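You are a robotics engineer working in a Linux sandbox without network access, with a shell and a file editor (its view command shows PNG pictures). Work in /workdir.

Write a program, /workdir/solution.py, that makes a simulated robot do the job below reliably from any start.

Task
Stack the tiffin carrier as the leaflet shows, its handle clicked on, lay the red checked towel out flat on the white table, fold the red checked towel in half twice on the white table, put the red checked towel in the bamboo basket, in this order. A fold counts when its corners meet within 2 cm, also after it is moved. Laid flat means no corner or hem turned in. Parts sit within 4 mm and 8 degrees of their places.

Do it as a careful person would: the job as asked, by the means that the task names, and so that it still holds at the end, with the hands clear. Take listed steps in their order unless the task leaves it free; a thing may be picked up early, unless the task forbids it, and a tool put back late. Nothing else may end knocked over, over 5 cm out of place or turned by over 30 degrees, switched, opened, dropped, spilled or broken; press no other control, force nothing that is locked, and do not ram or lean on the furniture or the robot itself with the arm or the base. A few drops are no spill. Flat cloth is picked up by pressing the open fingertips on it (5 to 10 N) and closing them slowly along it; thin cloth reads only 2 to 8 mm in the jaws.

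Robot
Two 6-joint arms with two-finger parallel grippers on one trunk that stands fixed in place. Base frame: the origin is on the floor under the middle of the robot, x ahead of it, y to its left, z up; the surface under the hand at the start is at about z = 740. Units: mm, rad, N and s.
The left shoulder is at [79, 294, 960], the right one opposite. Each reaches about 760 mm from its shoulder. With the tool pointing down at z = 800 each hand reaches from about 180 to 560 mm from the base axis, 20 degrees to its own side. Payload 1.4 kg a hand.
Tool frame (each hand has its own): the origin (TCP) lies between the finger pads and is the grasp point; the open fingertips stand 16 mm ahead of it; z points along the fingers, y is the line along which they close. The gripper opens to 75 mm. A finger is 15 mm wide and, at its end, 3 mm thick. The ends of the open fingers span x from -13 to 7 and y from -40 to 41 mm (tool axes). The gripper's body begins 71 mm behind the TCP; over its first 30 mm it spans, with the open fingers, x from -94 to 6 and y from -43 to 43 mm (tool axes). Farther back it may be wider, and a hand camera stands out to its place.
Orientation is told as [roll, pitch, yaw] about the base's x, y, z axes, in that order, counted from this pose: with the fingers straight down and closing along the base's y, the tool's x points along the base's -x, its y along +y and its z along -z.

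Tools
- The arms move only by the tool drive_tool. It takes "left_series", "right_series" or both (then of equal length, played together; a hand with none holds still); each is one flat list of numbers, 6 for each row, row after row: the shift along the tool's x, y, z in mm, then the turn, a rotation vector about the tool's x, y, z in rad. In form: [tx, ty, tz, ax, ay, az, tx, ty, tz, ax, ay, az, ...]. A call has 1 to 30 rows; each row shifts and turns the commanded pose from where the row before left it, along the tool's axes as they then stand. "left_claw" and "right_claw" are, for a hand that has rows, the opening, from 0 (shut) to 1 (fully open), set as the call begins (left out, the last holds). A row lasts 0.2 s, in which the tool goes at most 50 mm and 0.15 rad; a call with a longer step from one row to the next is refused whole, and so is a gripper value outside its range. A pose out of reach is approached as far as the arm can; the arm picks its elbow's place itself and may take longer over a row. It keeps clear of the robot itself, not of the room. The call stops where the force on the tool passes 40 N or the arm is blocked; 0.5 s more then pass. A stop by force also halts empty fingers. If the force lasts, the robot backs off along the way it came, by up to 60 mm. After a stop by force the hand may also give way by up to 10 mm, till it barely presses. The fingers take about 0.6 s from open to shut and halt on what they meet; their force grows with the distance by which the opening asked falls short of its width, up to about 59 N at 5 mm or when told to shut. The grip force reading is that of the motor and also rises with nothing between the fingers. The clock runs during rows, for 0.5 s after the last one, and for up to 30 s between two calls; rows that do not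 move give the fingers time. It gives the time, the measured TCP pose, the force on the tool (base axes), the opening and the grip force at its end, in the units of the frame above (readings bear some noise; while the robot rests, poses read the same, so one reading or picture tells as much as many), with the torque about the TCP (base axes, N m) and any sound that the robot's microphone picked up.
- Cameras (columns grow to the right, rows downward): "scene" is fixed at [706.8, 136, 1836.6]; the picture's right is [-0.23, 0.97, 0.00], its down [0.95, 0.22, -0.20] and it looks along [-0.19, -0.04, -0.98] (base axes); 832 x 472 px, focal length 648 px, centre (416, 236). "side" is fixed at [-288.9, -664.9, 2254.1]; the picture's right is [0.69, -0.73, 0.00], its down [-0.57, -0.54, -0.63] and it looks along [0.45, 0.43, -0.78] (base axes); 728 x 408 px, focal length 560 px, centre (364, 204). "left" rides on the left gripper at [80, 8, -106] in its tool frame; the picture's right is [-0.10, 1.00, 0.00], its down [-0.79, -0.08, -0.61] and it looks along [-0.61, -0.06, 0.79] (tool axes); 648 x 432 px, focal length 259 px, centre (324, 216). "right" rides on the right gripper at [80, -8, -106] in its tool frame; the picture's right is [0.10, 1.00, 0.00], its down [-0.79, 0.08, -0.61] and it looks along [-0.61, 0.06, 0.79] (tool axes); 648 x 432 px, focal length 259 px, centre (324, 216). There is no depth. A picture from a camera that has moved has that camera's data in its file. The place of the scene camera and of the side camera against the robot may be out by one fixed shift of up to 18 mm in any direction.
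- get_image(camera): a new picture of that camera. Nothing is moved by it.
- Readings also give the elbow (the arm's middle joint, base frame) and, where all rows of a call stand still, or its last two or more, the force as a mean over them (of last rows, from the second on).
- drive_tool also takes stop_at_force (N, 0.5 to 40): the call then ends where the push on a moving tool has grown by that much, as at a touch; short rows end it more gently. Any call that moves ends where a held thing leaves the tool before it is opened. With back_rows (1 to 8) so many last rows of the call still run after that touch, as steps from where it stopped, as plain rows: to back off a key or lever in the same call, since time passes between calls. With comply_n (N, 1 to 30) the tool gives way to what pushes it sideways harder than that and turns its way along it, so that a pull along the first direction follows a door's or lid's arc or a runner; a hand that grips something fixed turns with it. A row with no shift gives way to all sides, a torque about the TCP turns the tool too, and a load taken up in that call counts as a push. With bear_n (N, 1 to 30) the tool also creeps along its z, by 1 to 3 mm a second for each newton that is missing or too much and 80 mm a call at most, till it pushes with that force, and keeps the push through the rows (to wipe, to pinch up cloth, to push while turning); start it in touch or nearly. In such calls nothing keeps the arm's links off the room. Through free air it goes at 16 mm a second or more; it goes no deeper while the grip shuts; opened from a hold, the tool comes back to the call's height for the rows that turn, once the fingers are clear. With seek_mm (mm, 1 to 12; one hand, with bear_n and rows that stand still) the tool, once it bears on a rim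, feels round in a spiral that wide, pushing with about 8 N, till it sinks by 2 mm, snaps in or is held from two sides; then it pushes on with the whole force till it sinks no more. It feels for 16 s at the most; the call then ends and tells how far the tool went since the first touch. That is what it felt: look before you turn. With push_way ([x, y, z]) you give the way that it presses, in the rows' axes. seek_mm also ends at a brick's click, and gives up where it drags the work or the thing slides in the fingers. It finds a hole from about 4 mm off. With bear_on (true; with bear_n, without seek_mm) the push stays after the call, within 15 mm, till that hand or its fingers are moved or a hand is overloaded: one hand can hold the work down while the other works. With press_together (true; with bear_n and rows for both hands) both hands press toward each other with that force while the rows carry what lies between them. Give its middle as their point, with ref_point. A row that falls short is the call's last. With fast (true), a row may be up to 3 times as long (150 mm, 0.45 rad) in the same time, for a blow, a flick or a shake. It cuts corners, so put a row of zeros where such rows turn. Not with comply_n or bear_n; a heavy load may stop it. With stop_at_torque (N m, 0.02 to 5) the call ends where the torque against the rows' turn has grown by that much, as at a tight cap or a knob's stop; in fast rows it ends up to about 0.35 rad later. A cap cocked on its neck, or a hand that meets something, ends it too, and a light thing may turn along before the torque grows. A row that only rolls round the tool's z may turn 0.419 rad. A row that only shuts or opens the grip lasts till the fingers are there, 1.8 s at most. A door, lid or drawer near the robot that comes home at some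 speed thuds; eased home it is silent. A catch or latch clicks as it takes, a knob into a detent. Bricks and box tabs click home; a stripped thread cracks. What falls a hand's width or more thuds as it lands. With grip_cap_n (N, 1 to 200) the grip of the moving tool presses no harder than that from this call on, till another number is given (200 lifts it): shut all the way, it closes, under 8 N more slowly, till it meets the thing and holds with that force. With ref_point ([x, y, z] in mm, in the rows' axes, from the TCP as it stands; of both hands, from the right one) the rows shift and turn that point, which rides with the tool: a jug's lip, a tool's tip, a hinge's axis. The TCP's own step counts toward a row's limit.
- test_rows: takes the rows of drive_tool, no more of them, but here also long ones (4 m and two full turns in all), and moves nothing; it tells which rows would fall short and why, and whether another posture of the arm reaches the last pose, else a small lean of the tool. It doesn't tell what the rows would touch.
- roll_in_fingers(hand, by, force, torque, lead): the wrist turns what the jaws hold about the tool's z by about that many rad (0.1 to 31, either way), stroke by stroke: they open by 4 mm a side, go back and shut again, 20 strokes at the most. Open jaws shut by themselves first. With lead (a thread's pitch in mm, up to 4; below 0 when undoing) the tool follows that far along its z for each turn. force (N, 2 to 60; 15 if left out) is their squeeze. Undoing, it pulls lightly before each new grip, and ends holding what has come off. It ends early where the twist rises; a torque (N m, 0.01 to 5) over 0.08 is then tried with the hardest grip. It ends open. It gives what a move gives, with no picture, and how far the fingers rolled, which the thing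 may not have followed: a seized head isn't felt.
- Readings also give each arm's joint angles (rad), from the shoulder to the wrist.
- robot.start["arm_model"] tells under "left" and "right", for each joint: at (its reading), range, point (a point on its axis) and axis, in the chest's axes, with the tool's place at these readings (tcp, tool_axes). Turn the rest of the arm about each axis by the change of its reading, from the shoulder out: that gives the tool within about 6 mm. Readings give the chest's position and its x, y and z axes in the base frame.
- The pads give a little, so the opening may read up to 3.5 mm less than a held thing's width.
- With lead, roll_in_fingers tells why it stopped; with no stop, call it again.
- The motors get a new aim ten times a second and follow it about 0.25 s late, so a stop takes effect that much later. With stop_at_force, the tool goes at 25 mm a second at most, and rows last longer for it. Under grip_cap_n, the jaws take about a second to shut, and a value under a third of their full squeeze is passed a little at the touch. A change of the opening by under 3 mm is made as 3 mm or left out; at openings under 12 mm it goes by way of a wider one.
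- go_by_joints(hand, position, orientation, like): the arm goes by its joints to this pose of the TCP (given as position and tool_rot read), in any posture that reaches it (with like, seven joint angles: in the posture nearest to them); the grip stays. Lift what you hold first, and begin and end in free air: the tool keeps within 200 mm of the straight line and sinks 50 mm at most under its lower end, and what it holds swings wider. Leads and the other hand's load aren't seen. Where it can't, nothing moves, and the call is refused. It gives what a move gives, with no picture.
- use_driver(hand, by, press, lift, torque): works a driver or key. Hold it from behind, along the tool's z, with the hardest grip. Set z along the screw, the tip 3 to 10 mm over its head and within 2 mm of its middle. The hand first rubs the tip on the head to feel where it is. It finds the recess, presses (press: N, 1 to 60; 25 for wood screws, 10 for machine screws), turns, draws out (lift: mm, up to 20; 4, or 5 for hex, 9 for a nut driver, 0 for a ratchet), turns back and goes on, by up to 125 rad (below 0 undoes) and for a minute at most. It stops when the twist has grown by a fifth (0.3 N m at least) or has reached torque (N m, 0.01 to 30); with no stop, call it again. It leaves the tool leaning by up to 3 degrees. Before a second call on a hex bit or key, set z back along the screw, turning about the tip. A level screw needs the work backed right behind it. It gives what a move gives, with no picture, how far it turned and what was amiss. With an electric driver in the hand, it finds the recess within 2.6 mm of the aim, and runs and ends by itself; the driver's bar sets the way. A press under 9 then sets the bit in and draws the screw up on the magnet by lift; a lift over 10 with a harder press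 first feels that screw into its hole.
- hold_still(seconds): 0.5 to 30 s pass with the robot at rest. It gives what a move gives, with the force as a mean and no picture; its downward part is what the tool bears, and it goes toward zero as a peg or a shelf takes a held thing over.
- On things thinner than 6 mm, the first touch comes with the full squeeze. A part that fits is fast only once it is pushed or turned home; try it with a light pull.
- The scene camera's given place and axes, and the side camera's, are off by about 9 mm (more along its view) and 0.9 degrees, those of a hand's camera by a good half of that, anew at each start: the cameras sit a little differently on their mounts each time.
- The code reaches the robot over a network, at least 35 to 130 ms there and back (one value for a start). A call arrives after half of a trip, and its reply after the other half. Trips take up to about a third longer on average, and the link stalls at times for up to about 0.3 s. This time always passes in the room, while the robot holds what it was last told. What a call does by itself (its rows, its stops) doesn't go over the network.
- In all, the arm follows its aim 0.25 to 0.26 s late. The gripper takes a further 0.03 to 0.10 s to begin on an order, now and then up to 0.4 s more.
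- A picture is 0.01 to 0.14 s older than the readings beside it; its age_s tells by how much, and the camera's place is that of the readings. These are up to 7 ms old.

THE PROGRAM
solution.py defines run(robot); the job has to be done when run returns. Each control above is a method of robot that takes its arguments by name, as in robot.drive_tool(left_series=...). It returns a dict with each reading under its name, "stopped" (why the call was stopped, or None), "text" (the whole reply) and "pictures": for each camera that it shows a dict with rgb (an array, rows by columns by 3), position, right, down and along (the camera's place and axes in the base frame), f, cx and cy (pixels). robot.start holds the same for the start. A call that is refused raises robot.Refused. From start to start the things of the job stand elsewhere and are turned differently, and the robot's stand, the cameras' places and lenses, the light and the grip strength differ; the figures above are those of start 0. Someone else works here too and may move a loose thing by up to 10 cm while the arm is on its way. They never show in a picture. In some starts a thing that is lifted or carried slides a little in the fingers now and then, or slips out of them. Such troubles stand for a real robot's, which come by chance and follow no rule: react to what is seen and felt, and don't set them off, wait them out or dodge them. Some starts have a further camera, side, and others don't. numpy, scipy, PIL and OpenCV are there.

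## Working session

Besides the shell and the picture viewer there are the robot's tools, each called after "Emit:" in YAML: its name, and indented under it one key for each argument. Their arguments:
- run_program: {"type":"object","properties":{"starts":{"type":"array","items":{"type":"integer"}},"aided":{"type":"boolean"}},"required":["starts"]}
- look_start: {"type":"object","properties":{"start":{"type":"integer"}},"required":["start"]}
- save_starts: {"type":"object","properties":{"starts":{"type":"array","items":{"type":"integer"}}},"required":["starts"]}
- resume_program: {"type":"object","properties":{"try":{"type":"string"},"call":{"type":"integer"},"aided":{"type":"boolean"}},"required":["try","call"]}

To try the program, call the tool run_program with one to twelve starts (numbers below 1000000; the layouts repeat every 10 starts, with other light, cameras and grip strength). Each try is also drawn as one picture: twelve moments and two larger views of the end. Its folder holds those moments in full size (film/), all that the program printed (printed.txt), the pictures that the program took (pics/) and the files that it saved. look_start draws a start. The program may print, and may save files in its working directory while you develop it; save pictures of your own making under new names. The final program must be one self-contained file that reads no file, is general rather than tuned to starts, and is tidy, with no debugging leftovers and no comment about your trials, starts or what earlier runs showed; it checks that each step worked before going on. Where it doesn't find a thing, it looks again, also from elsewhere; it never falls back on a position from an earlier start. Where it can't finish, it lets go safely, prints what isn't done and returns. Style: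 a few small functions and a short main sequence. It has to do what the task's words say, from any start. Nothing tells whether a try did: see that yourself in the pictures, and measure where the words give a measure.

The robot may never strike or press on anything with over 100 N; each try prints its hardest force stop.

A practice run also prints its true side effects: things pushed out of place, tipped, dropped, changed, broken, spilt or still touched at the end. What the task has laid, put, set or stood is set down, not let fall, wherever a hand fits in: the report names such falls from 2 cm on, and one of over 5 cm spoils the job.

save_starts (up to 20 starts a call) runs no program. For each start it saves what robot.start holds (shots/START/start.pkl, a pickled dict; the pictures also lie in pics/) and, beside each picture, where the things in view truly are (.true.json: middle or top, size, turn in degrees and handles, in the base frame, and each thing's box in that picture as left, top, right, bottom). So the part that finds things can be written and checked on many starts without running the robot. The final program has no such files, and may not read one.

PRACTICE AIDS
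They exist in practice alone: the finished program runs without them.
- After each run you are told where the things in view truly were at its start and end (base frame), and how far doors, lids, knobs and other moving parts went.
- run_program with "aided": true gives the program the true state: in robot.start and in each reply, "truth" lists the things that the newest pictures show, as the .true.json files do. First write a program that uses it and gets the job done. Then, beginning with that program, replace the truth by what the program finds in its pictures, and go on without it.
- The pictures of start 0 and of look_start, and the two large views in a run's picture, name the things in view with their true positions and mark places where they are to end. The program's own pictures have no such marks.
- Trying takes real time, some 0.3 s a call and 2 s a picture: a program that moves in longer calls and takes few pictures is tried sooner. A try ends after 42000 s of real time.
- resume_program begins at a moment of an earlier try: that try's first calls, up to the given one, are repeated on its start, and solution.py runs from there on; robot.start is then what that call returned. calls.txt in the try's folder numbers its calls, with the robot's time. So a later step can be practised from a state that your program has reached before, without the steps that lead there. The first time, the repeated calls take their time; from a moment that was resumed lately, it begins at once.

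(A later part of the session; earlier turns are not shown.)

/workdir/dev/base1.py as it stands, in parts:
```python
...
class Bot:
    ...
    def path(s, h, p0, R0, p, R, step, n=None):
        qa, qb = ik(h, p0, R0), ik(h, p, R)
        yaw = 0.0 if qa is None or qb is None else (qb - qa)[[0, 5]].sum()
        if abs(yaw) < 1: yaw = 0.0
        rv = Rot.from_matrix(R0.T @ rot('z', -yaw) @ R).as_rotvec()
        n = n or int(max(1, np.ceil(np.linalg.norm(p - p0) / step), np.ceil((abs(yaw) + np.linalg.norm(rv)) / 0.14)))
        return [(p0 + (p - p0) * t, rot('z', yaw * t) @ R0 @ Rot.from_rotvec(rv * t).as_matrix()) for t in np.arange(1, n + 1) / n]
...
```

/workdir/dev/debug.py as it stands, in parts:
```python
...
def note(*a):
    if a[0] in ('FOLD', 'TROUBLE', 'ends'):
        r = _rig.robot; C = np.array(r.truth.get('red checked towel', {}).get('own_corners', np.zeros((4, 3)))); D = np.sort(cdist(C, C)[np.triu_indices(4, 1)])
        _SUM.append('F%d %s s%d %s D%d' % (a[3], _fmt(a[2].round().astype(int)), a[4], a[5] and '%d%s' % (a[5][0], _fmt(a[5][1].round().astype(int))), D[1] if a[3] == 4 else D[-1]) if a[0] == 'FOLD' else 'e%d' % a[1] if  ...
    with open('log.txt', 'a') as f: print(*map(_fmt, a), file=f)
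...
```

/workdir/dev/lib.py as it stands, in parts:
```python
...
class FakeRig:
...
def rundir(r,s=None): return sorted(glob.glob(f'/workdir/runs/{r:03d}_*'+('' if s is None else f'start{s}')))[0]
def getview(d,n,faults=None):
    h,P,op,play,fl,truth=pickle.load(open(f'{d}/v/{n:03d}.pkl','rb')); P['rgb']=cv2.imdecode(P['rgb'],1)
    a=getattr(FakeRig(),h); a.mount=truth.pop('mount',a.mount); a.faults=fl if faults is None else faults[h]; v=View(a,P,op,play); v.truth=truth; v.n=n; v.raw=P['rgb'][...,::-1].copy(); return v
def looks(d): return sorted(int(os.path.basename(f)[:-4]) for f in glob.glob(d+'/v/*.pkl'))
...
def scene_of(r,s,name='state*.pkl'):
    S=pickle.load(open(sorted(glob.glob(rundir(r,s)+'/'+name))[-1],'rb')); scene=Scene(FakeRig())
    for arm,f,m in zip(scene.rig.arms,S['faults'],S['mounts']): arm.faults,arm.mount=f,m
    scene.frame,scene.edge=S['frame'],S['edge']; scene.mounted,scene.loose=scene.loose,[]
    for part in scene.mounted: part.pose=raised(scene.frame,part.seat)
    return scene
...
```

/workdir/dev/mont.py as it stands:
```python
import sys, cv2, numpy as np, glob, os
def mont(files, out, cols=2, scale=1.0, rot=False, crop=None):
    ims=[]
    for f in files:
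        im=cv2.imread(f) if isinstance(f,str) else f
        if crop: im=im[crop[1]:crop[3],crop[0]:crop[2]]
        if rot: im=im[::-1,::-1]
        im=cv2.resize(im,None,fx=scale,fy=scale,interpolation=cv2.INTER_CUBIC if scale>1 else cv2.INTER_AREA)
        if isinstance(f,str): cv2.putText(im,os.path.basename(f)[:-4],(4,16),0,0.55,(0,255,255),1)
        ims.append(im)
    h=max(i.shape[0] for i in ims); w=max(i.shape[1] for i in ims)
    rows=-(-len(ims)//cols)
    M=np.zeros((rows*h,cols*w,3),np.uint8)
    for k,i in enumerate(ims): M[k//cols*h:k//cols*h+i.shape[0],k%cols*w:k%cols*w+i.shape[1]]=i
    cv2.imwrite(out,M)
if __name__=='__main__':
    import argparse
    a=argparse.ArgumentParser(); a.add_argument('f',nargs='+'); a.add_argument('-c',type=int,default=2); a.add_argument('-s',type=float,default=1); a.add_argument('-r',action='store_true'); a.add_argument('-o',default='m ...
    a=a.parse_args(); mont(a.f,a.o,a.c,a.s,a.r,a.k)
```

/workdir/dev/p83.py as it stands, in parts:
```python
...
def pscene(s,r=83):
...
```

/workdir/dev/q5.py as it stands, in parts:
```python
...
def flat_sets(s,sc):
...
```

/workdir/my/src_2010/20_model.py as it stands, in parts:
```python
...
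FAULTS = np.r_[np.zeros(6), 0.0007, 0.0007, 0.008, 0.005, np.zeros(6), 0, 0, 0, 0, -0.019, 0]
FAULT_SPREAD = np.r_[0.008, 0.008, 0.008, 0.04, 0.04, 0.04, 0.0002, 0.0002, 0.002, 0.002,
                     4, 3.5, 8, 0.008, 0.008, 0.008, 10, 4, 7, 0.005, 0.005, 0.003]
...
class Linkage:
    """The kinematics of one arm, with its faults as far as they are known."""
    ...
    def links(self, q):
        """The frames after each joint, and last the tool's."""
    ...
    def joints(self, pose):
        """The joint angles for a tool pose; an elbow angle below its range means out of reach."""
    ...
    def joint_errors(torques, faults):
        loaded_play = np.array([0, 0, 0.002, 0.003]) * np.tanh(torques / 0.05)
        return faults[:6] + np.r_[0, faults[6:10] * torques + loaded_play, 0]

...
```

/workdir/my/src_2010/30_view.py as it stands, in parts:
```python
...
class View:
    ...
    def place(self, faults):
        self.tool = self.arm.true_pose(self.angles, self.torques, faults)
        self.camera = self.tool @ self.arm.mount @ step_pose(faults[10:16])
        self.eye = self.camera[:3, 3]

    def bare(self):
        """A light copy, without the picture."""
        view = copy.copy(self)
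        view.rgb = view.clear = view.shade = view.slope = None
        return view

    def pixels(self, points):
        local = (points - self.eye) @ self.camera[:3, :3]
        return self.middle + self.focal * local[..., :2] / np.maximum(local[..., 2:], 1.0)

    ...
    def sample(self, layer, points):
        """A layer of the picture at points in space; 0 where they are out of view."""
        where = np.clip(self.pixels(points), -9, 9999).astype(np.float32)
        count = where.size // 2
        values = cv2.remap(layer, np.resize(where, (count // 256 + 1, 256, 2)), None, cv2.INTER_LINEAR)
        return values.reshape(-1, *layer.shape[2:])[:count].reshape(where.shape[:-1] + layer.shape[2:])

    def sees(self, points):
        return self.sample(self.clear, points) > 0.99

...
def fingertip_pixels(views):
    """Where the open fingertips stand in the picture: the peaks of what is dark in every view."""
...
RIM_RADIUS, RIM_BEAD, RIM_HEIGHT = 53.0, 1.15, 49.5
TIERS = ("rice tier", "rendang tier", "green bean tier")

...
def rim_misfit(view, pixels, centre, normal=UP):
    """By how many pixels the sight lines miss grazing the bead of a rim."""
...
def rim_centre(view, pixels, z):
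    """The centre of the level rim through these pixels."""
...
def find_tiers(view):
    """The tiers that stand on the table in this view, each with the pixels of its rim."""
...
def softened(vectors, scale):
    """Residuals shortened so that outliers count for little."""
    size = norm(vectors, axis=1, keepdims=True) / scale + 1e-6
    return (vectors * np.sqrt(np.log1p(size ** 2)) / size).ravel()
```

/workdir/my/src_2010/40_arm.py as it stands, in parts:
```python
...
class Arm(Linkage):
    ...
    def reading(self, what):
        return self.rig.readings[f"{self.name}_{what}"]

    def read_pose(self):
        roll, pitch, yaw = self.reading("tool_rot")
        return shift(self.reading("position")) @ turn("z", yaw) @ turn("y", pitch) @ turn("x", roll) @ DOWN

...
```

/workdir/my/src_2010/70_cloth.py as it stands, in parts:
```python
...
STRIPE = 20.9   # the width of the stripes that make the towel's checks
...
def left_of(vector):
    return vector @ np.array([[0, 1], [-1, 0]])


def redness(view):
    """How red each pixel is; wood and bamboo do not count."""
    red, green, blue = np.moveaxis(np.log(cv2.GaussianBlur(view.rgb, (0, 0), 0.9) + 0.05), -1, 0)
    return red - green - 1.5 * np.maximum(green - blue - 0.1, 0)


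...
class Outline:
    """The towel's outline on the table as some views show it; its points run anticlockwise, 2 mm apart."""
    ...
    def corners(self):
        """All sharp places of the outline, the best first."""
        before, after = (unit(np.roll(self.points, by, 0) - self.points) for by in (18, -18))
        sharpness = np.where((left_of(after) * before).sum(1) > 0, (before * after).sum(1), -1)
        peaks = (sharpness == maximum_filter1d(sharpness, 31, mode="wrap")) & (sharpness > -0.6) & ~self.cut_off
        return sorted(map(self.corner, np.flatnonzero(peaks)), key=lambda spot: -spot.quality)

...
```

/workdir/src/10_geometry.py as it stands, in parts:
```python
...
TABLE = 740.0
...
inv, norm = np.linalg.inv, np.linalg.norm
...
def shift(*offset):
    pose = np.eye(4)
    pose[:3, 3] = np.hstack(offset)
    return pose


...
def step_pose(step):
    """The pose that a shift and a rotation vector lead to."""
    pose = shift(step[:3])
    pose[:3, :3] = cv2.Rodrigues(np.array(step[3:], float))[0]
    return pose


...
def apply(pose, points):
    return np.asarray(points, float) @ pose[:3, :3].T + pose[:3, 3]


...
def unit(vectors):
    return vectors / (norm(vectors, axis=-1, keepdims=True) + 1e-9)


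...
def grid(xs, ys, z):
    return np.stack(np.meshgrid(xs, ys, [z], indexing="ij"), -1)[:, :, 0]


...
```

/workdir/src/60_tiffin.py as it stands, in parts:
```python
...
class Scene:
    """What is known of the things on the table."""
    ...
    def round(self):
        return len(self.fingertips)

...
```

View /workdir/my/a.png

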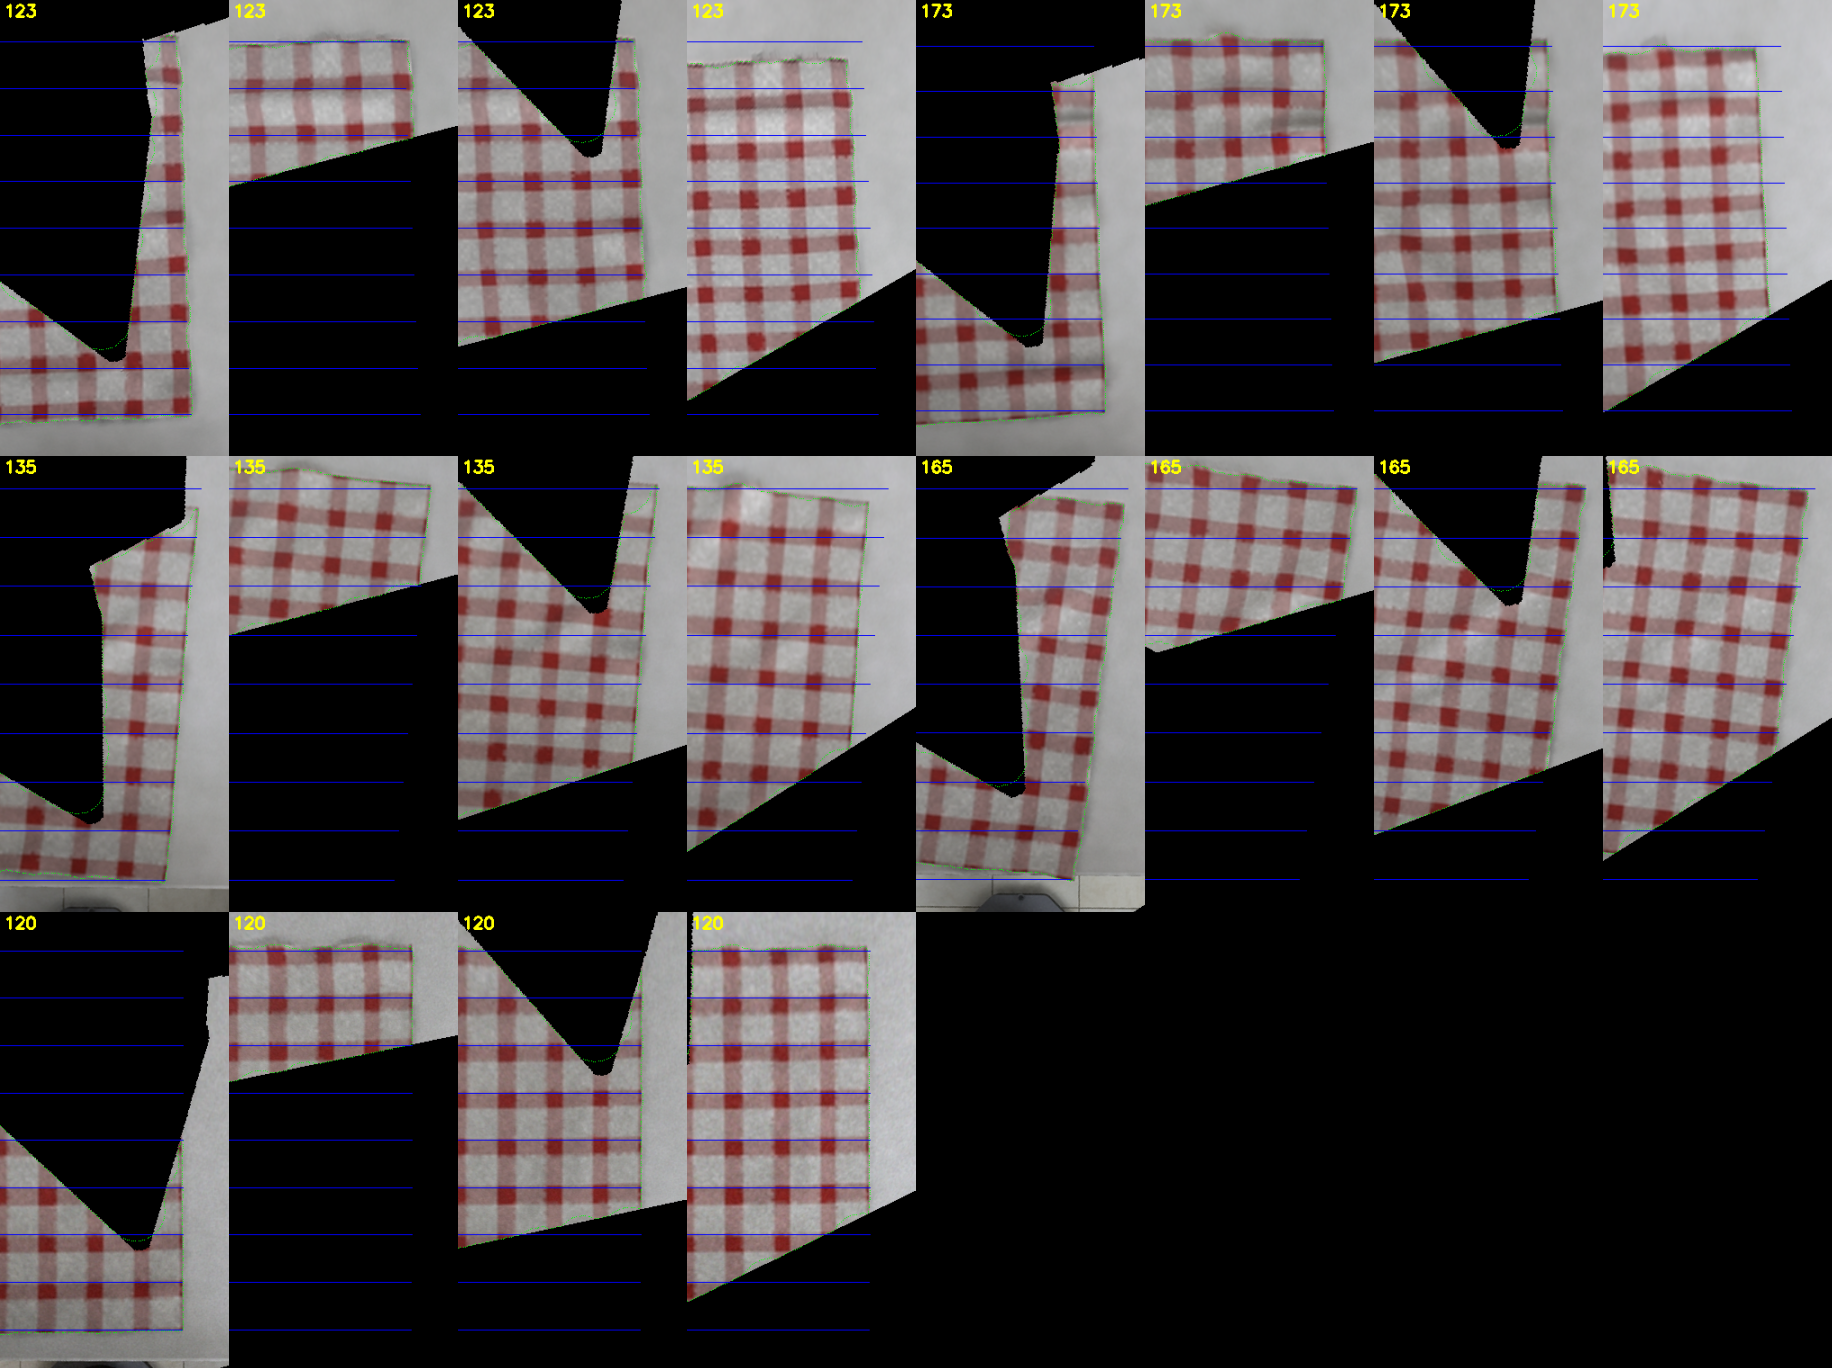

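```bash
cd /workdir/dev; cat > q7.py <<'EOF'
from q5 import *
from scipy.optimize import minimize
def tilt(v,m,ax):
    L=grid(np.arange(-140,141,3.),np.arange(-140,141,3.),0)[...,:2].reshape(-1,2); P=np.c_[m+L@ax,np.full(len(L),TABLE+1)]; P=P[v.sees(P)]; r=np.sqrt(np.maximum(v.sample(redness(v),P),0)+.1); r-=r.mean(); D=P-v.eye
    def f(x):
        R=D@cv2.Rodrigues(x[:3]*.01)[0].T; Q=R[:,:2]*((D[0,2]-3*x[3])/R[:,2:]); return -(abs(r@np.exp(1j*np.pi/STRIPE*Q@ax.T))**2).sum()
    x=minimize(f,np.zeros(4),method='Nelder-Mead',options=dict(initial_simplex=np.vstack([np.zeros(4),np.eye(4)]),xatol=.02,fatol=1)).x
    return 'rx%.1f ry%.1f dz%.1f n%d'%(*np.degrees(x[:2]*.01),3*x[3],len(P))
for s in map(int,sys.argv[1:]):
    sc=pscene(s) if s>=160 else scene_of(82,s); V=flat_sets(s,sc)[0]
    C=[max(Outline([v],sc.edge).corners(),key=lambda c:c.place@way).place for v,way in zip(V,((-1,-1),(1,-1)))]; al=unit(C[1]-C[0]); ax=np.array([al,left_of(al)]); m=(C[0]+C[1])/2+167*ax[1]
    print(s,C[0].round(),C[1].round())
    for v in V: print('  ',v.eye.round(),v.angles.round(2),tilt(v,m,ax),sorted(map(list,np.array(v.truth['red checked towel']['own_corners'],int)[:,:2].tolist()),key=lambda c:c[1])[:2] if s<160 else '')
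    d=rundir(84,s); V=[getview(d,n) for n in looks(d)]; F=V[-1].arm.faults
    for v in V[:5]: v.place(F)
    print('   rice',*[str((rim_centre(v,t['rice tier'],TABLE+RIM_HEIGHT)[:2]-v.truth['rice tier']['centre'][:2]).round().astype(int).tolist()).replace(' ','') if 'rice tier' in t else '-' for v,t in ((v,find_tiers(v)) for v in V[:5]+V[12:])])
EOF
(python3 q7.py 123 165  > /tmp/a 2>&1 & python3 q7.py 135 120 > /tmp/b 2>&1; wait; cat /tmp/a /tmp/b | tr -s ' ')
```

```text
123 [ 382. -246.] [ 709. -233.]
 [ 356. -226. 966.] [0.26 0.77 1.28 1.36 0.06 0. ] rx-1.8 ry0.6 dz9.1 n3756 [[367, -250], [697, -238]]
 [ 522. -240. 895.] [0.14 0.98 0.95 0.72 0.05 0.01] rx0.1 ry1.6 dz0.0 n2278 [[367, -250], [697, -238]]
 [ 449. -248. 941.] [0.15 0.95 0.9 1.2 0.06 0.01] rx-0.9 ry1.4 dz4.0 n6278 [[367, -250], [697, -238]]
 [ 558. -288. 856.] [0.24 1.17 0.89 1.2 0.06 1.39] rx-0.9 ry-2.0 dz0.4 n2060 [[367, -250], [697, -238]]
 [ 381. -166. 1035.] [0.41 0.69 0.98 1.37 0.06 0.02] rx-1.5 ry0.6 dz4.2 n7558 [[346, -234], [679, -220]]
 [ 419. -119. 1006.] [0.47 0.81 0.85 1.2 0.06 0.01] rx-1.2 ry0.2 dz-1.8 n5131 [[346, -234], [679, -220]]
 rice [18,0] [16,0] [15,-1] [15,0] [16,-1] [15,1] [16,0] [22,1] - [7,5] [14,-1] [8,0] [4,4] [12,-3] [5,4] [11,1] [4,6] [17,-1] [14,-3]
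165 [ 298. -166.] [ 641. -217.]
 [ 310. -164. 980.] [ 0.51 0.73 1.34 1.23 0.02 -0.05] rx0.6 ry-0.9 dz-2.4 n3737 
 [ 475. -226. 927.] [ 0.19 0.92 0.92 0.81 0.01 -0.05] rx-1.2 ry-1.4 dz4.1 n3347 
 [ 409. -201. 969.] [ 0.29 0.95 0.85 1.26 0.02 -0.06] rx-0.3 ry-0.4 dz2.8 n7849 
 [ 362. -152. 1056.] [ 0.47 0.75 0.81 1.39 0.02 -0.05] rx-0.1 ry-0.6 dz-1.3 n8018 
 [ 394. -113. 1018.] [ 0.52 0.78 0.83 1.1 0.02 -0.05] rx-0.2 ry-0.6 dz-0.3 n6036 
 rice [-16,-5] - [-9,-5] - [-16,-5] [-12,-5] [-17,-4] [-18,-3] [-18,-5] [-4,-5] - [-14,-4] - [-12,-4] [-8,-5] [-17,-5] [-1,-4] [-18,-3] [-12,-4]
135 [ 310. -197.] [ 654. -229.]
 [ 311. -175. 972.] [ 0.48 0.72 1.41 1.2 0.04 -0.07] rx0.4 ry-1.1 dz-2.7 n3099 [[657, -221], [325, -193]]
 [ 494. -229. 928.] [ 0.18 1.01 0.77 0.86 0.01 -0.07] rx0.5 ry-0.3 dz-4.3 n2780 [[657, -221], [325, -193]]
 [ 423. -215. 963.] [ 0.25 0.99 0.81 1.26 0.02 -0.07] rx0.5 ry0.2 dz-2.3 n7320 [[657, -221], [325, -193]]
 [ 482. -267. 854.] [0.35 0.93 1.37 0.76 0.03 1.08] rx-1.4 ry-0.2 dz8.6 n2041 [[657, -221], [325, -193]]
 [ 366. -148. 1052.] [ 0.48 0.75 0.84 1.36 0.02 -0.06] rx-0.1 ry-0.3 dz-1.2 n7673 [[649, -207], [313, -182]]
 [ 393. -114. 1013.] [ 0.52 0.74 0.93 1.04 0.02 -0.07] rx-0.1 ry-0.8 dz-1.3 n5757 [[649, -207], [313, -182]]
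 rice [-16,-7] - [-10,-6] - [-16,-6] [-12,-4] [-16,-3] [-19,-3] [-17,-4] [-3,-4] - [-14,-5] - [-13,-2] [-9,-5] [-17,-5] [0,-4] [-18,-4] [-13,-4]
120 [ 349. -259.] [ 682. -259.]
 [ 373. -246. 960.] [ 0.18 0.85 1.21 1.35 0.04 -0.01] rx0.4 ry-1.2 dz-5.1 n4866 [[348, -259], [686, -256]]
 [ 519. -257. 916.] [ 0.1 1.01 0.81 0.85 0.04 -0. ] rx-1.0 ry-2.6 dz-0.4 n2148 [[348, -259], [686, -256]]
 [ 452. -255. 951.] [ 0.12 1.02 0.77 1.3 0.03 -0.01] rx-0.1 ry-1.0 dz-2.0 n6281 [[348, -259], [686, -256]]
 [ 521. -306. 850.] [0.22 0.97 1.31 0.87 0.04 1.34] rx0.8 ry-0.7 dz0.5 n1887 [[348, -259], [686, -256]]
 [ 393. -184. 1049.] [0.35 0.76 0.84 1.44 0.04 0.01] rx0.2 ry-0.6 dz-1.8 n7641 [[347, -258], [685, -255]]
 [ 424. -147. 1021.] [ 0.4 0.79 0.82 1.21 0.04 -0.01] rx0.2 ry-0.6 dz-0.1 n5409 [[347, -258], [685, -255]]
 rice [2,-3] [1,-2] [1,-3] [1,-2] [1,-3] [1,-3] [0,-3] [2,-3] [2,-2] [2,-2] [3,-2] [3,-2] - [1,-2] [3,-1] - [1,-2] [1,-1] [3,-3]
```

```bash
cd /workdir/dev; cat > q8.py <<'EOF'
from lib import *
import lib
def true_pose(self,q,torques,faults):
    e=self.joint_errors(torques,faults); P=self.links(q+e)[-1]; P[:3,3]=self.links(q+e-np.r_[0,0,0,faults[22:25]])[-1,:3,3]
    return shift(self.base)@step_pose(faults[16:22])@shift(-self.base)@P
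def load(s):
    f='/workdir/my/s84_%d.pkl'%s
    d=rundir(84,s); V=[getview(d,n) for n in looks(d)]; F={v.arm.name:v.arm.faults for v in V}; sc=Scene(FakeRig())
    for v in V: a=getattr(sc.rig,v.arm.name); a.mount=v.arm.mount; v.arm=a
    tips=[(W[-1].bare(),fingertip_pixels(W)) for W in (V[:5],V[5:12])]
    for v in V[:5]: v.place(F['right'])
    return sc,[(v,sc.rims(v)) for v in V],tips
old=Linkage.true_pose
for s in map(int,sys.argv[1:]):
    Linkage.true_pose=old; sc,S,tips=load(s); Linkage.true_pose=true_pose
    for arm in sc.rig.arms[::-1]:
      for mode in ('old','tcp','free') if arm.side<0 else ('old','tcp'):
        def F(x):
            f=FAULTS+FAULT_SPREAD*x[:22]; return np.r_[f,{'old':0*f[3:6],'tcp':f[3:6],'free':f[3:6]*.5+x[22:]*.05}[mode]]
        def mis(x,full=False):
            f=F(x); R=[x]; E=[]
            for v,rims in S:
                if v.arm is not arm: continue
                v.place(f)
                for (name,_),h,px in rims:
                    px=px[::3]; c=rim_centre(v,px,h); R.append(softened(rim_misfit(v,px,c)[:,None],.6)*1.2); E.append(c[:2]-v.truth[name]['centre'][:2])
            for v,t in tips:
                if v.arm is arm: v.place(f); R+=[softened(np.array([v.pixels(apply(v.tool,a))-b]),3.) for a,b in t]
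            return np.array(E) if full else np.concatenate(R+[softened(np.array(E),2.)*2])
        r=least_squares(mis,np.zeros(25),ftol=1e-3,max_nfev=25); f=F(r.x); E=norm(mis(r.x,True),axis=1)
        print(s,arm.name[0],'%-4s'%mode,'cost %.0f med %.1f p85 %.1f'%(r.cost,np.median(E),np.percentile(E,85)),np.degrees(f[:6]).round(1),np.degrees(f[22:]).round(1) if mode=='free' else '',(f[6:10]*1e4).round(),f[10:13].round(),f[16:19].round(),(1000*f[19:22]).round(),flush=True)
EOF
(python3 q8.py 123 165 120 > /tmp/a 2>&1 & python3 q8.py 135 173 146 > /tmp/b 2>&1; wait; cat /tmp/a /tmp/b | tr -s ' ')
```

```text
123 r old cost 416 med 1.9 p85 7.2 [ 0.2 -0.9 -0. -6.6 -2.6 -0.5] [ 7. 7. 35. 58.] [-6. 3. 13.] [-27. 2. -11.] [ 9. -11. 0.]
123 r tcp cost 600 med 2.8 p85 7.9 [ 0.8 -1.8 -3.3 -2.4 -3.4 -0.8] [ 2. 4. 34. 73.] [-6. 2. 13.] [-11. -1. -31.] [12. 2. 2.]
123 r free cost 410 med 2.0 p85 7.3 [ 0.1 -0.8 0.1 -6.6 -2.5 -0.1] [0.6 0.8 1.8] [ 8. 7. 37. 51.] [-6. 3. 13.] [-29. 4. -11.] [ 9. -16. 0.]
123 l old cost 33 med 0.6 p85 1.1 [-0.2 0.1 0.4 -2. 0.2 -0.8] [ 6. 7. 61. 52.] [-0. 0. -8.] [-5. -1. -1.] [ 5. -20. -0.]
123 l tcp cost 45 med 0.7 p85 1.3 [-0.3 -0.2 -0.7 -0.8 0.3 -0.6] [ 5. 6. 46. 54.] [ 0. 0. -7.] [-2. -0. -7.] [ 4. -18. -1.]
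165 r old cost 216 med 1.4 p85 7.5 [ 0.2 1.1 -1.4 5.5 -1.1 2.6] [11. 6. 70. 44.] [ 2. -5. 4.] [18. 1. -4.] [ -4. -19. 0.]
165 r tcp cost 320 med 3.5 p85 7.3 [-0. 2.1 1.4 1.7 -0.2 2.6] [12. 8. 84. 45.] [ 1. -5. 3.] [11. -4. 17.] [ -7. -23. -0.]
165 r free cost 208 med 1.5 p85 7.4 [ 0.4 1. -1.7 5.2 -1. 2.1] [-1.2 0.4 -1.4] [10. 6. 61. 48.] [ 2. -3. 5.] [19. 2. -3.] [ -9. -15. 1.]
165 l old cost 38 med 0.7 p85 0.9 [ 0.1 0.3 0.4 2.2 -0.9 3.2] [ 8. 7. 84. 35.] [ 3. 3. -1.] [12. 5. -2.] [ 4. -23. 0.]
165 l tcp cost 69 med 0.8 p85 1.2 [ 0.2 0.9 1.6 0.7 -0.9 3.1] [ 10. 8. 105. 37.] [ 1. 2. -3.] [9. 3. 7.] [ 5. -25. 0.]
120 r old cost 75 med 0.7 p85 1.1 [ 0.4 0.4 0.4 0.2 -2. -0.3] [ 7. 6. 60. 53.] [-2. 1. 16.] [ 2. 5. -2.] [ 2. -25. 1.]
120 r tcp cost 151 med 1.0 p85 1.4 [ 0.5 0.5 0.7 0.1 -2.5 -0.5] [ 6. 7. 59. 57.] [-3. -0. 15.] [ 6. 1. -0.] [ 5. -19. 1.]
120 r free cost 69 med 0.7 p85 1.0 [ 0.4 0.4 0.3 0. -1.8 -0.5] [-0.5 0.6 -0.3] [ 6. 6. 57. 56.] [-2. 1. 17.] [ 2. 6. -2.] [ -2. -23. 1.]
120 l old cost 21 med 0.4 p85 0.6 [-0.3 -0.1 0.1 -1.6 1.3 0.8] [ 7. 7. 75. 45.] [-6. 3. 1.] [-7. -1. -3.] [ -2. -20. -1.]
120 l tcp cost 35 med 0.6 p85 1.0 [-0.4 -0.3 -0.6 -1.1 1.7 1.1] [ 5. 7. 64. 53.] [-5. 3. 2.] [-3. 1. -7.] [ -6. -18. -1.]
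135 r old cost 215 med 1.5 p85 6.2 [-0. 1.3 -1.5 5.9 -1.1 2.9] [13. 6. 48. 39.] [ 0. -3. 6.] [17. 4. -4.] [ -3. -25. -0.]
135 r tcp cost 340 med 3.7 p85 8.3 [-0.3 2.1 1.6 1.6 0.3 3.1] [13. 8. 75. 45.] [-0. -3. 7.] [10. -1. 20.] [ -9. -27. -1.]
135 r free cost 194 med 1.0 p85 5.8 [ 0.4 1.2 -1.8 5.5 -1. 2.3] [-1.6 1. -0.9] [11. 5. 42. 45.] [-0. -1. 7.] [19. 4. -3.] [ -9. -20. 1.]
135 l old cost 32 med 0.4 p85 1.0 [ 0.4 0.2 0.5 2.4 -0.9 3. ] [ 8. 7. 74. 38.] [ 5. -4. 2.] [12. 3. -3.] [ 3. -25. 1.]
135 l tcp cost 62 med 0.7 p85 1.1 [ 0.4 0.9 1.9 0.6 -0.9 3. ] [ 10. 8. 100. 38.] [ 3. -5. 1.] [8. 2. 8.] [ 4. -28. 1.]
173 r old cost 366 med 2.0 p85 5.8 [ 0.2 -1.1 -0.2 -6.4 -2.4 -0.6] [ 6. 7. 43. 62.] [-5. 1. -8.] [-27. 2. -14.] [ 9. -12. 0.]
173 r tcp cost 520 med 2.0 p85 7.3 [ 0.6 -1.9 -3.6 -2. -2.7 -0.9] [ 2. 4. 47. 71.] [-3. -1. -9.] [-13. -1. -38.] [12. -4. 2.]
173 r free cost 360 med 2.2 p85 5.6 [ 0.1 -1. -0.2 -6.2 -2.2 -0.1] [0.8 0.5 2.4] [ 7. 7. 46. 58.] [-5. 0. -8.] [-29. 2. -14.] [ 9. -16. 0.]
173 l old cost 29 med 0.6 p85 1.0 [-0.2 0.2 0.5 -2. 0. -0.5] [ 7. 7. 59. 49.] [-1. -3. 2.] [-5. -0. 0.] [ 5. -22. -1.]
173 l tcp cost 37 med 0.7 p85 1.3 [-0.4 -0. -0.5 -1.1 0.2 -0.2] [ 6. 7. 45. 52.] [-1. -3. 3.] [-2. -0. -5.] [ 4. -18. -1.]
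146 r old cost 57 med 0.7 p85 1.3 [-0.2 -0.2 0.3 1.1 1.7 4.2] [ 6. 7. 84. 56.] [-0. -1. 5.] [ 5. 0. -6.] [ 2. -16. -0.]
146 r tcp cost 84 med 0.7 p85 1.3 [-0.3 0.1 0.7 0.6 2.2 4.3] [ 7. 7. 67. 40.] [-2. -1. 6.] [2. 4. 1.] [ -2. -15. -1.]
146 r free cost 55 med 0.7 p85 1.1 [-0.2 -0.2 0.1 1.2 1.9 4.1] [-0.3 0.6 0.1] [ 6. 7. 75. 52.] [-0. -1. 6.] [ 5. 1. -5.] [ -1. -15. -0.]
146 l old cost 20 med 0.3 p85 0.5 [-0.9 0.2 0.2 2.3 3.6 -0.2] [ 7. 7. 83. 53.] [ 5. -2. -13.] [ 9. -4. -3.] [ -1. -16. -2.]
146 l tcp cost 76 med 1.1 p85 1.5 [-0.6 -0.4 1.6 2.3 3.4 -0.8] [ 5. 8. 53. 63.] [ 5. -2. -13.] [ 9. 4. -4.] [ -6. -23. -1.]
```

```bash
cd /workdir/dev; cat > q9.py <<'EOF'
from lib import *
import lib
def load(s):
    f='/workdir/my/s84_%d.pkl'%s
    if os.path.exists(f): return pickle.load(open(f,'rb'))
    d=rundir(84,s); V=[getview(d,n) for n in looks(d)]; F=V[-1].arm.faults; sc=Scene(FakeRig()); V=[v for v in V if v.arm.side<0]; arm=V[-1].arm; arm.rig=None
    tips=[(V[4].bare(),fingertip_pixels(V[:5]))]
    for v in V+[tips[0][0]]: v.arm=arm; v.place(F)
    out=arm,[(lambda r:(v.bare(),r))(sc.rims(v)) for v in V],tips; pickle.dump(out,open(f,'wb')); return out
def fit(arm,S,tips,spread,x0=None):
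    def F(x): return np.r_[FAULTS,np.zeros(len(spread)-22)]+spread*x
    def mis(x,full=False):
        f=F(x); R=[x]; E=[]; I=[]
        for i,(v,rims) in enumerate(S):
            v.place(f)
            for (name,_),h,px in rims:
                px=px[::3]; c=rim_centre(v,px,h); m=rim_misfit(v,px,c); R.append(softened(m[:,None],.6)*1.2); E.append(c[:2]-v.truth[name]['centre'][:2]); I.append((i,m.mean()))
        for v,t in tips: v.place(f); R+=[softened(np.array([v.pixels(apply(v.tool,a))-b]),3.) for a,b in t]
        return (np.array(E),I) if full else np.concatenate(R+[softened(np.array(E),4.)*4])
    r=least_squares(mis,np.zeros(len(spread)) if x0 is None else x0,ftol=1e-3,max_nfev=25); return r.cost,F(r.x),*mis(r.x,True)
if __name__=='__main__':
  for s in map(int,sys.argv[1:]):
    arm,S,tips=load(s)
    for mode in ('old','wide'):
        sp=FAULT_SPREAD.copy()
        if mode=='wide': sp[:6]=.1
        c,f,E,I=fit(arm,S,tips,sp); e=norm(E,axis=1)
        print(s,mode,'cost %.0f med %.1f p85 %.1f'%(c,np.median(e),np.percentile(e,85)),np.degrees(f[:6]).round(1),(f[6:10]*1e4).round(),f[10:13].round(),f[16:19].round(),(1000*f[19:22]).round(),flush=True)
    if s in (123,135):
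      for i in np.argsort([v.angles[1] for v,_ in S]): print('   ',i,S[i][0].angles.round(2),*['%.0f,%.0f/%.1f'%(*e,m) for e,(j,m) in zip(E,I) if j==i])
EOF
(python3 q9.py 123 120 > /tmp/a 2>&1 & python3 q9.py 135 146 > /tmp/b 2>&1; wait; cat /tmp/a /tmp/b | tr -s ' '); python3 - <<'EOF'
from lib import *
for s in (0,3,5):
    R=FakeRig(); R.readings=pickle.load(open('/workdir/shots/%d/start.pkl'%s,'rb')); a=R.right; print(s,a.joints(a.read_pose()).round(3).tolist(),a.reading('joint angles'),a.reading('position'))
EOF
```

```text
123 old cost 2358 med 2.0 p85 6.0 [ 0.2 -2.8 1. -6.8 -2.5 -0. ] [ 16. 7. -36. 51.] [-5. 5. 12.] [-23. 4. -13.] [8. 1. 0.]
123 wide cost 2322 med 1.8 p85 5.8 [ 0.2 -4.3 1.7 -7.1 -2.5 -0. ] [ 22. 6. -38. 53.] [-6. 5. 12.] [-21. 4. -13.] [2. 9. 0.]
 3 [0.52 0.28 1.72 1.18 0.32 0.58] 1,-1/-0.0 1,-1/0.3
 7 [ 0.85 0.37 1.44 1.38 -0.24 -0.35] -1,1/-0.7 1,-0/0.1
 6 [0.59 0.45 1.39 1.42 0.07 0.23] 1,-1/-0.1 -0,-1/0.1
 0 [0.31 0.52 1.38 1.25 0.01 0.01] 2,-1/-0.2 1,-2/0.1
 4 [0.43 0.57 1.29 0.93 0.01 0.19] 3,-3/-0.5 2,-5/0.0 2,1/0.2
 10 [0.58 0.58 1.63 1.07 0.07 1.13] 1,-0/-0.2
 5 [0.48 0.59 1.15 1.42 0.06 0.03] -0,1/-0.0 -1,2/0.1
 17 [ 0.53 0.61 1.56 0.75 0.09 -0.51] 2,-1/-0.9 2,-4/0.0
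 1 [ 0.7 0.64 1.26 1.3 -0.27 0.78] 2,1/-0.7 1,-1/-0.1
 8 [0.64 0.69 1.4 1.26 0.05 0.03]
 2 [ 0.33 0.78 1.03 1.4 0.29 -0.98] -0,1/0.5 -0,2/0.3
 15 [0.48 0.8 1.19 0.67 0.04 0.77] 1,-1/-0.1 -2,-2/0.1
 11 [0.43 0.81 1.21 1.23 0.06 1.24] -2,-0/-0.2
 18 [ 0.48 0.83 1.05 1.41 0.26 -1.49] -0,1/0.0 -1,0/0.3
 12 [0.29 0.85 1.09 1.21 0.05 1.34] -6,1/0.1
 13 [ 0.75 0.87 1.03 1.36 -0.24 1.53] 1,2/-0.7 -1,-1/0.2
 16 [0.46 0.91 0.76 1.42 0.04 0.31] -7,5/1.3 -12,11/0.5
 14 [0.47 0.95 0.92 1.09 0.04 0.5 ] -5,3/0.7 -10,7/0.3
 9 [0.58 1. 0.86 1.4 0.06 0.31] -4,5/1.2
120 old cost 196 med 0.7 p85 1.0 [ 0.4 0.8 0.4 0.1 -2. -0.2] [ 6. 5. 45. 69.] [-2. 1. 16.] [ 2. 5. -1.] [ 3. -27. 1.]
120 wide cost 192 med 0.7 p85 1.0 [ 0.4 1.1 0.4 0.1 -2. -0.2] [ 5. 5. 45. 70.] [-2. 1. 16.] [ 1. 5. -1.] [ 4. -29. 0.]
135 old cost 1249 med 1.3 p85 4.8 [ 0.1 2.7 -3.9 7.4 -1.3 2.3] [16. 4. 52. 3.] [-0. -6. 6.] [13. 4. -1.] [ -6. -29. 0.]
135 wide cost 1162 med 1.4 p85 4.3 [ 0.1 5.2 -5.3 7.7 -1.4 2.3] [ 5. 6. 62. -1.] [ 0. -6. 5.] [11. 2. 1.] [ 2. -38. 0.]
 3 [0.52 0.28 1.73 1.17 0.32 0.59]
 7 [ 0.88 0.48 1.26 1.4 -0.26 -0.43] -1,0/0.3
 0 [0.31 0.52 1.38 1.24 0. 0. ] -1,1/-0.0 0,1/0.0
 10 [0.61 0.53 1.66 0.88 0.03 1.04]
 6 [0.63 0.55 1.25 1.43 0.03 0.13] -1,1/0.4
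 17 [ 0.56 0.56 1.6 0.56 0.04 -0.6 ] 0,3/0.0 -1,1/-0.6
 4 [0.43 0.58 1.28 0.93 0. 0.19] -1,-0/0.0 0,-1/-0.1
 8 [ 0.68 0.64 1.45 1.04 0.02 -0.06] -1,2/0.1
 1 [ 0.71 0.64 1.26 1.32 -0.28 0.79]
 5 [ 0.5 0.65 1.02 1.37 0.02 -0.06] -0,-1/0.1 1,-2/-0.1
 15 [ 0.51 0.74 1.26 0.46 -0.02 0.68] -1,0/-0.3 -1,1/0.0
 11 [0.45 0.76 1.26 1.03 0.03 1.15] 0,0/0.1
 18 [ 0.5 0.77 1.12 1.19 0.23 -1.58] -1,-0/0.0
 2 [ 0.33 0.77 1.04 1.4 0.29 -0.98] 1,-2/-0.1
 12 [0.31 0.78 1.2 0.98 0.01 1.26]
 13 [ 0.78 0.88 0.97 1.26 -0.26 1.45] 0,-1/0.1
 14 [0.49 0.89 1.03 0.84 0. 0.42] 4,-2/-0.4
 16 [0.48 0.92 0.71 1.31 0.02 0.23] 8,-3/0.0 11,-4/-0.1
 9 [0.61 0.99 0.83 1.28 0.03 0.22] 7,-3/-0.1
146 old cost 177 med 0.6 p85 1.2 [-0.3 -0.5 0.4 1.1 1.7 4.3] [ 8. 7. 100. 62.] [-0. 0. 6.] [ 5. 1. -8.] [ 5. -17. -1.]
146 wide cost 174 med 0.7 p85 1.2 [-0.3 -0.7 0.5 1.1 1.7 4.4] [ 9. 7. 98. 63.] [-0. 0. 6.] [ 5. 1. -8.] [ 4. -16. 0.]
0 [0.552, 0.294, 1.541, 1.31, 0.003, -0.55] [0.552, 0.291, 0.0, 1.543, 1.309, 1.567, 0.55] [312.0, -117.3, 966.7]
3 [-0.395, 0.103, 1.774, 1.254, -0.016, 0.391] [-0.394, 0.101, 0.0, 1.775, 1.253, 1.588, -0.391] [293.1, -418.3, 965.7]
5 [-0.323, 0.108, 1.789, 1.251, -0.011, 0.325] [-0.323, 0.11, 0.0, 1.789, 1.251, 1.581, -0.325] [298.2, -396.4, 960.9]
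```

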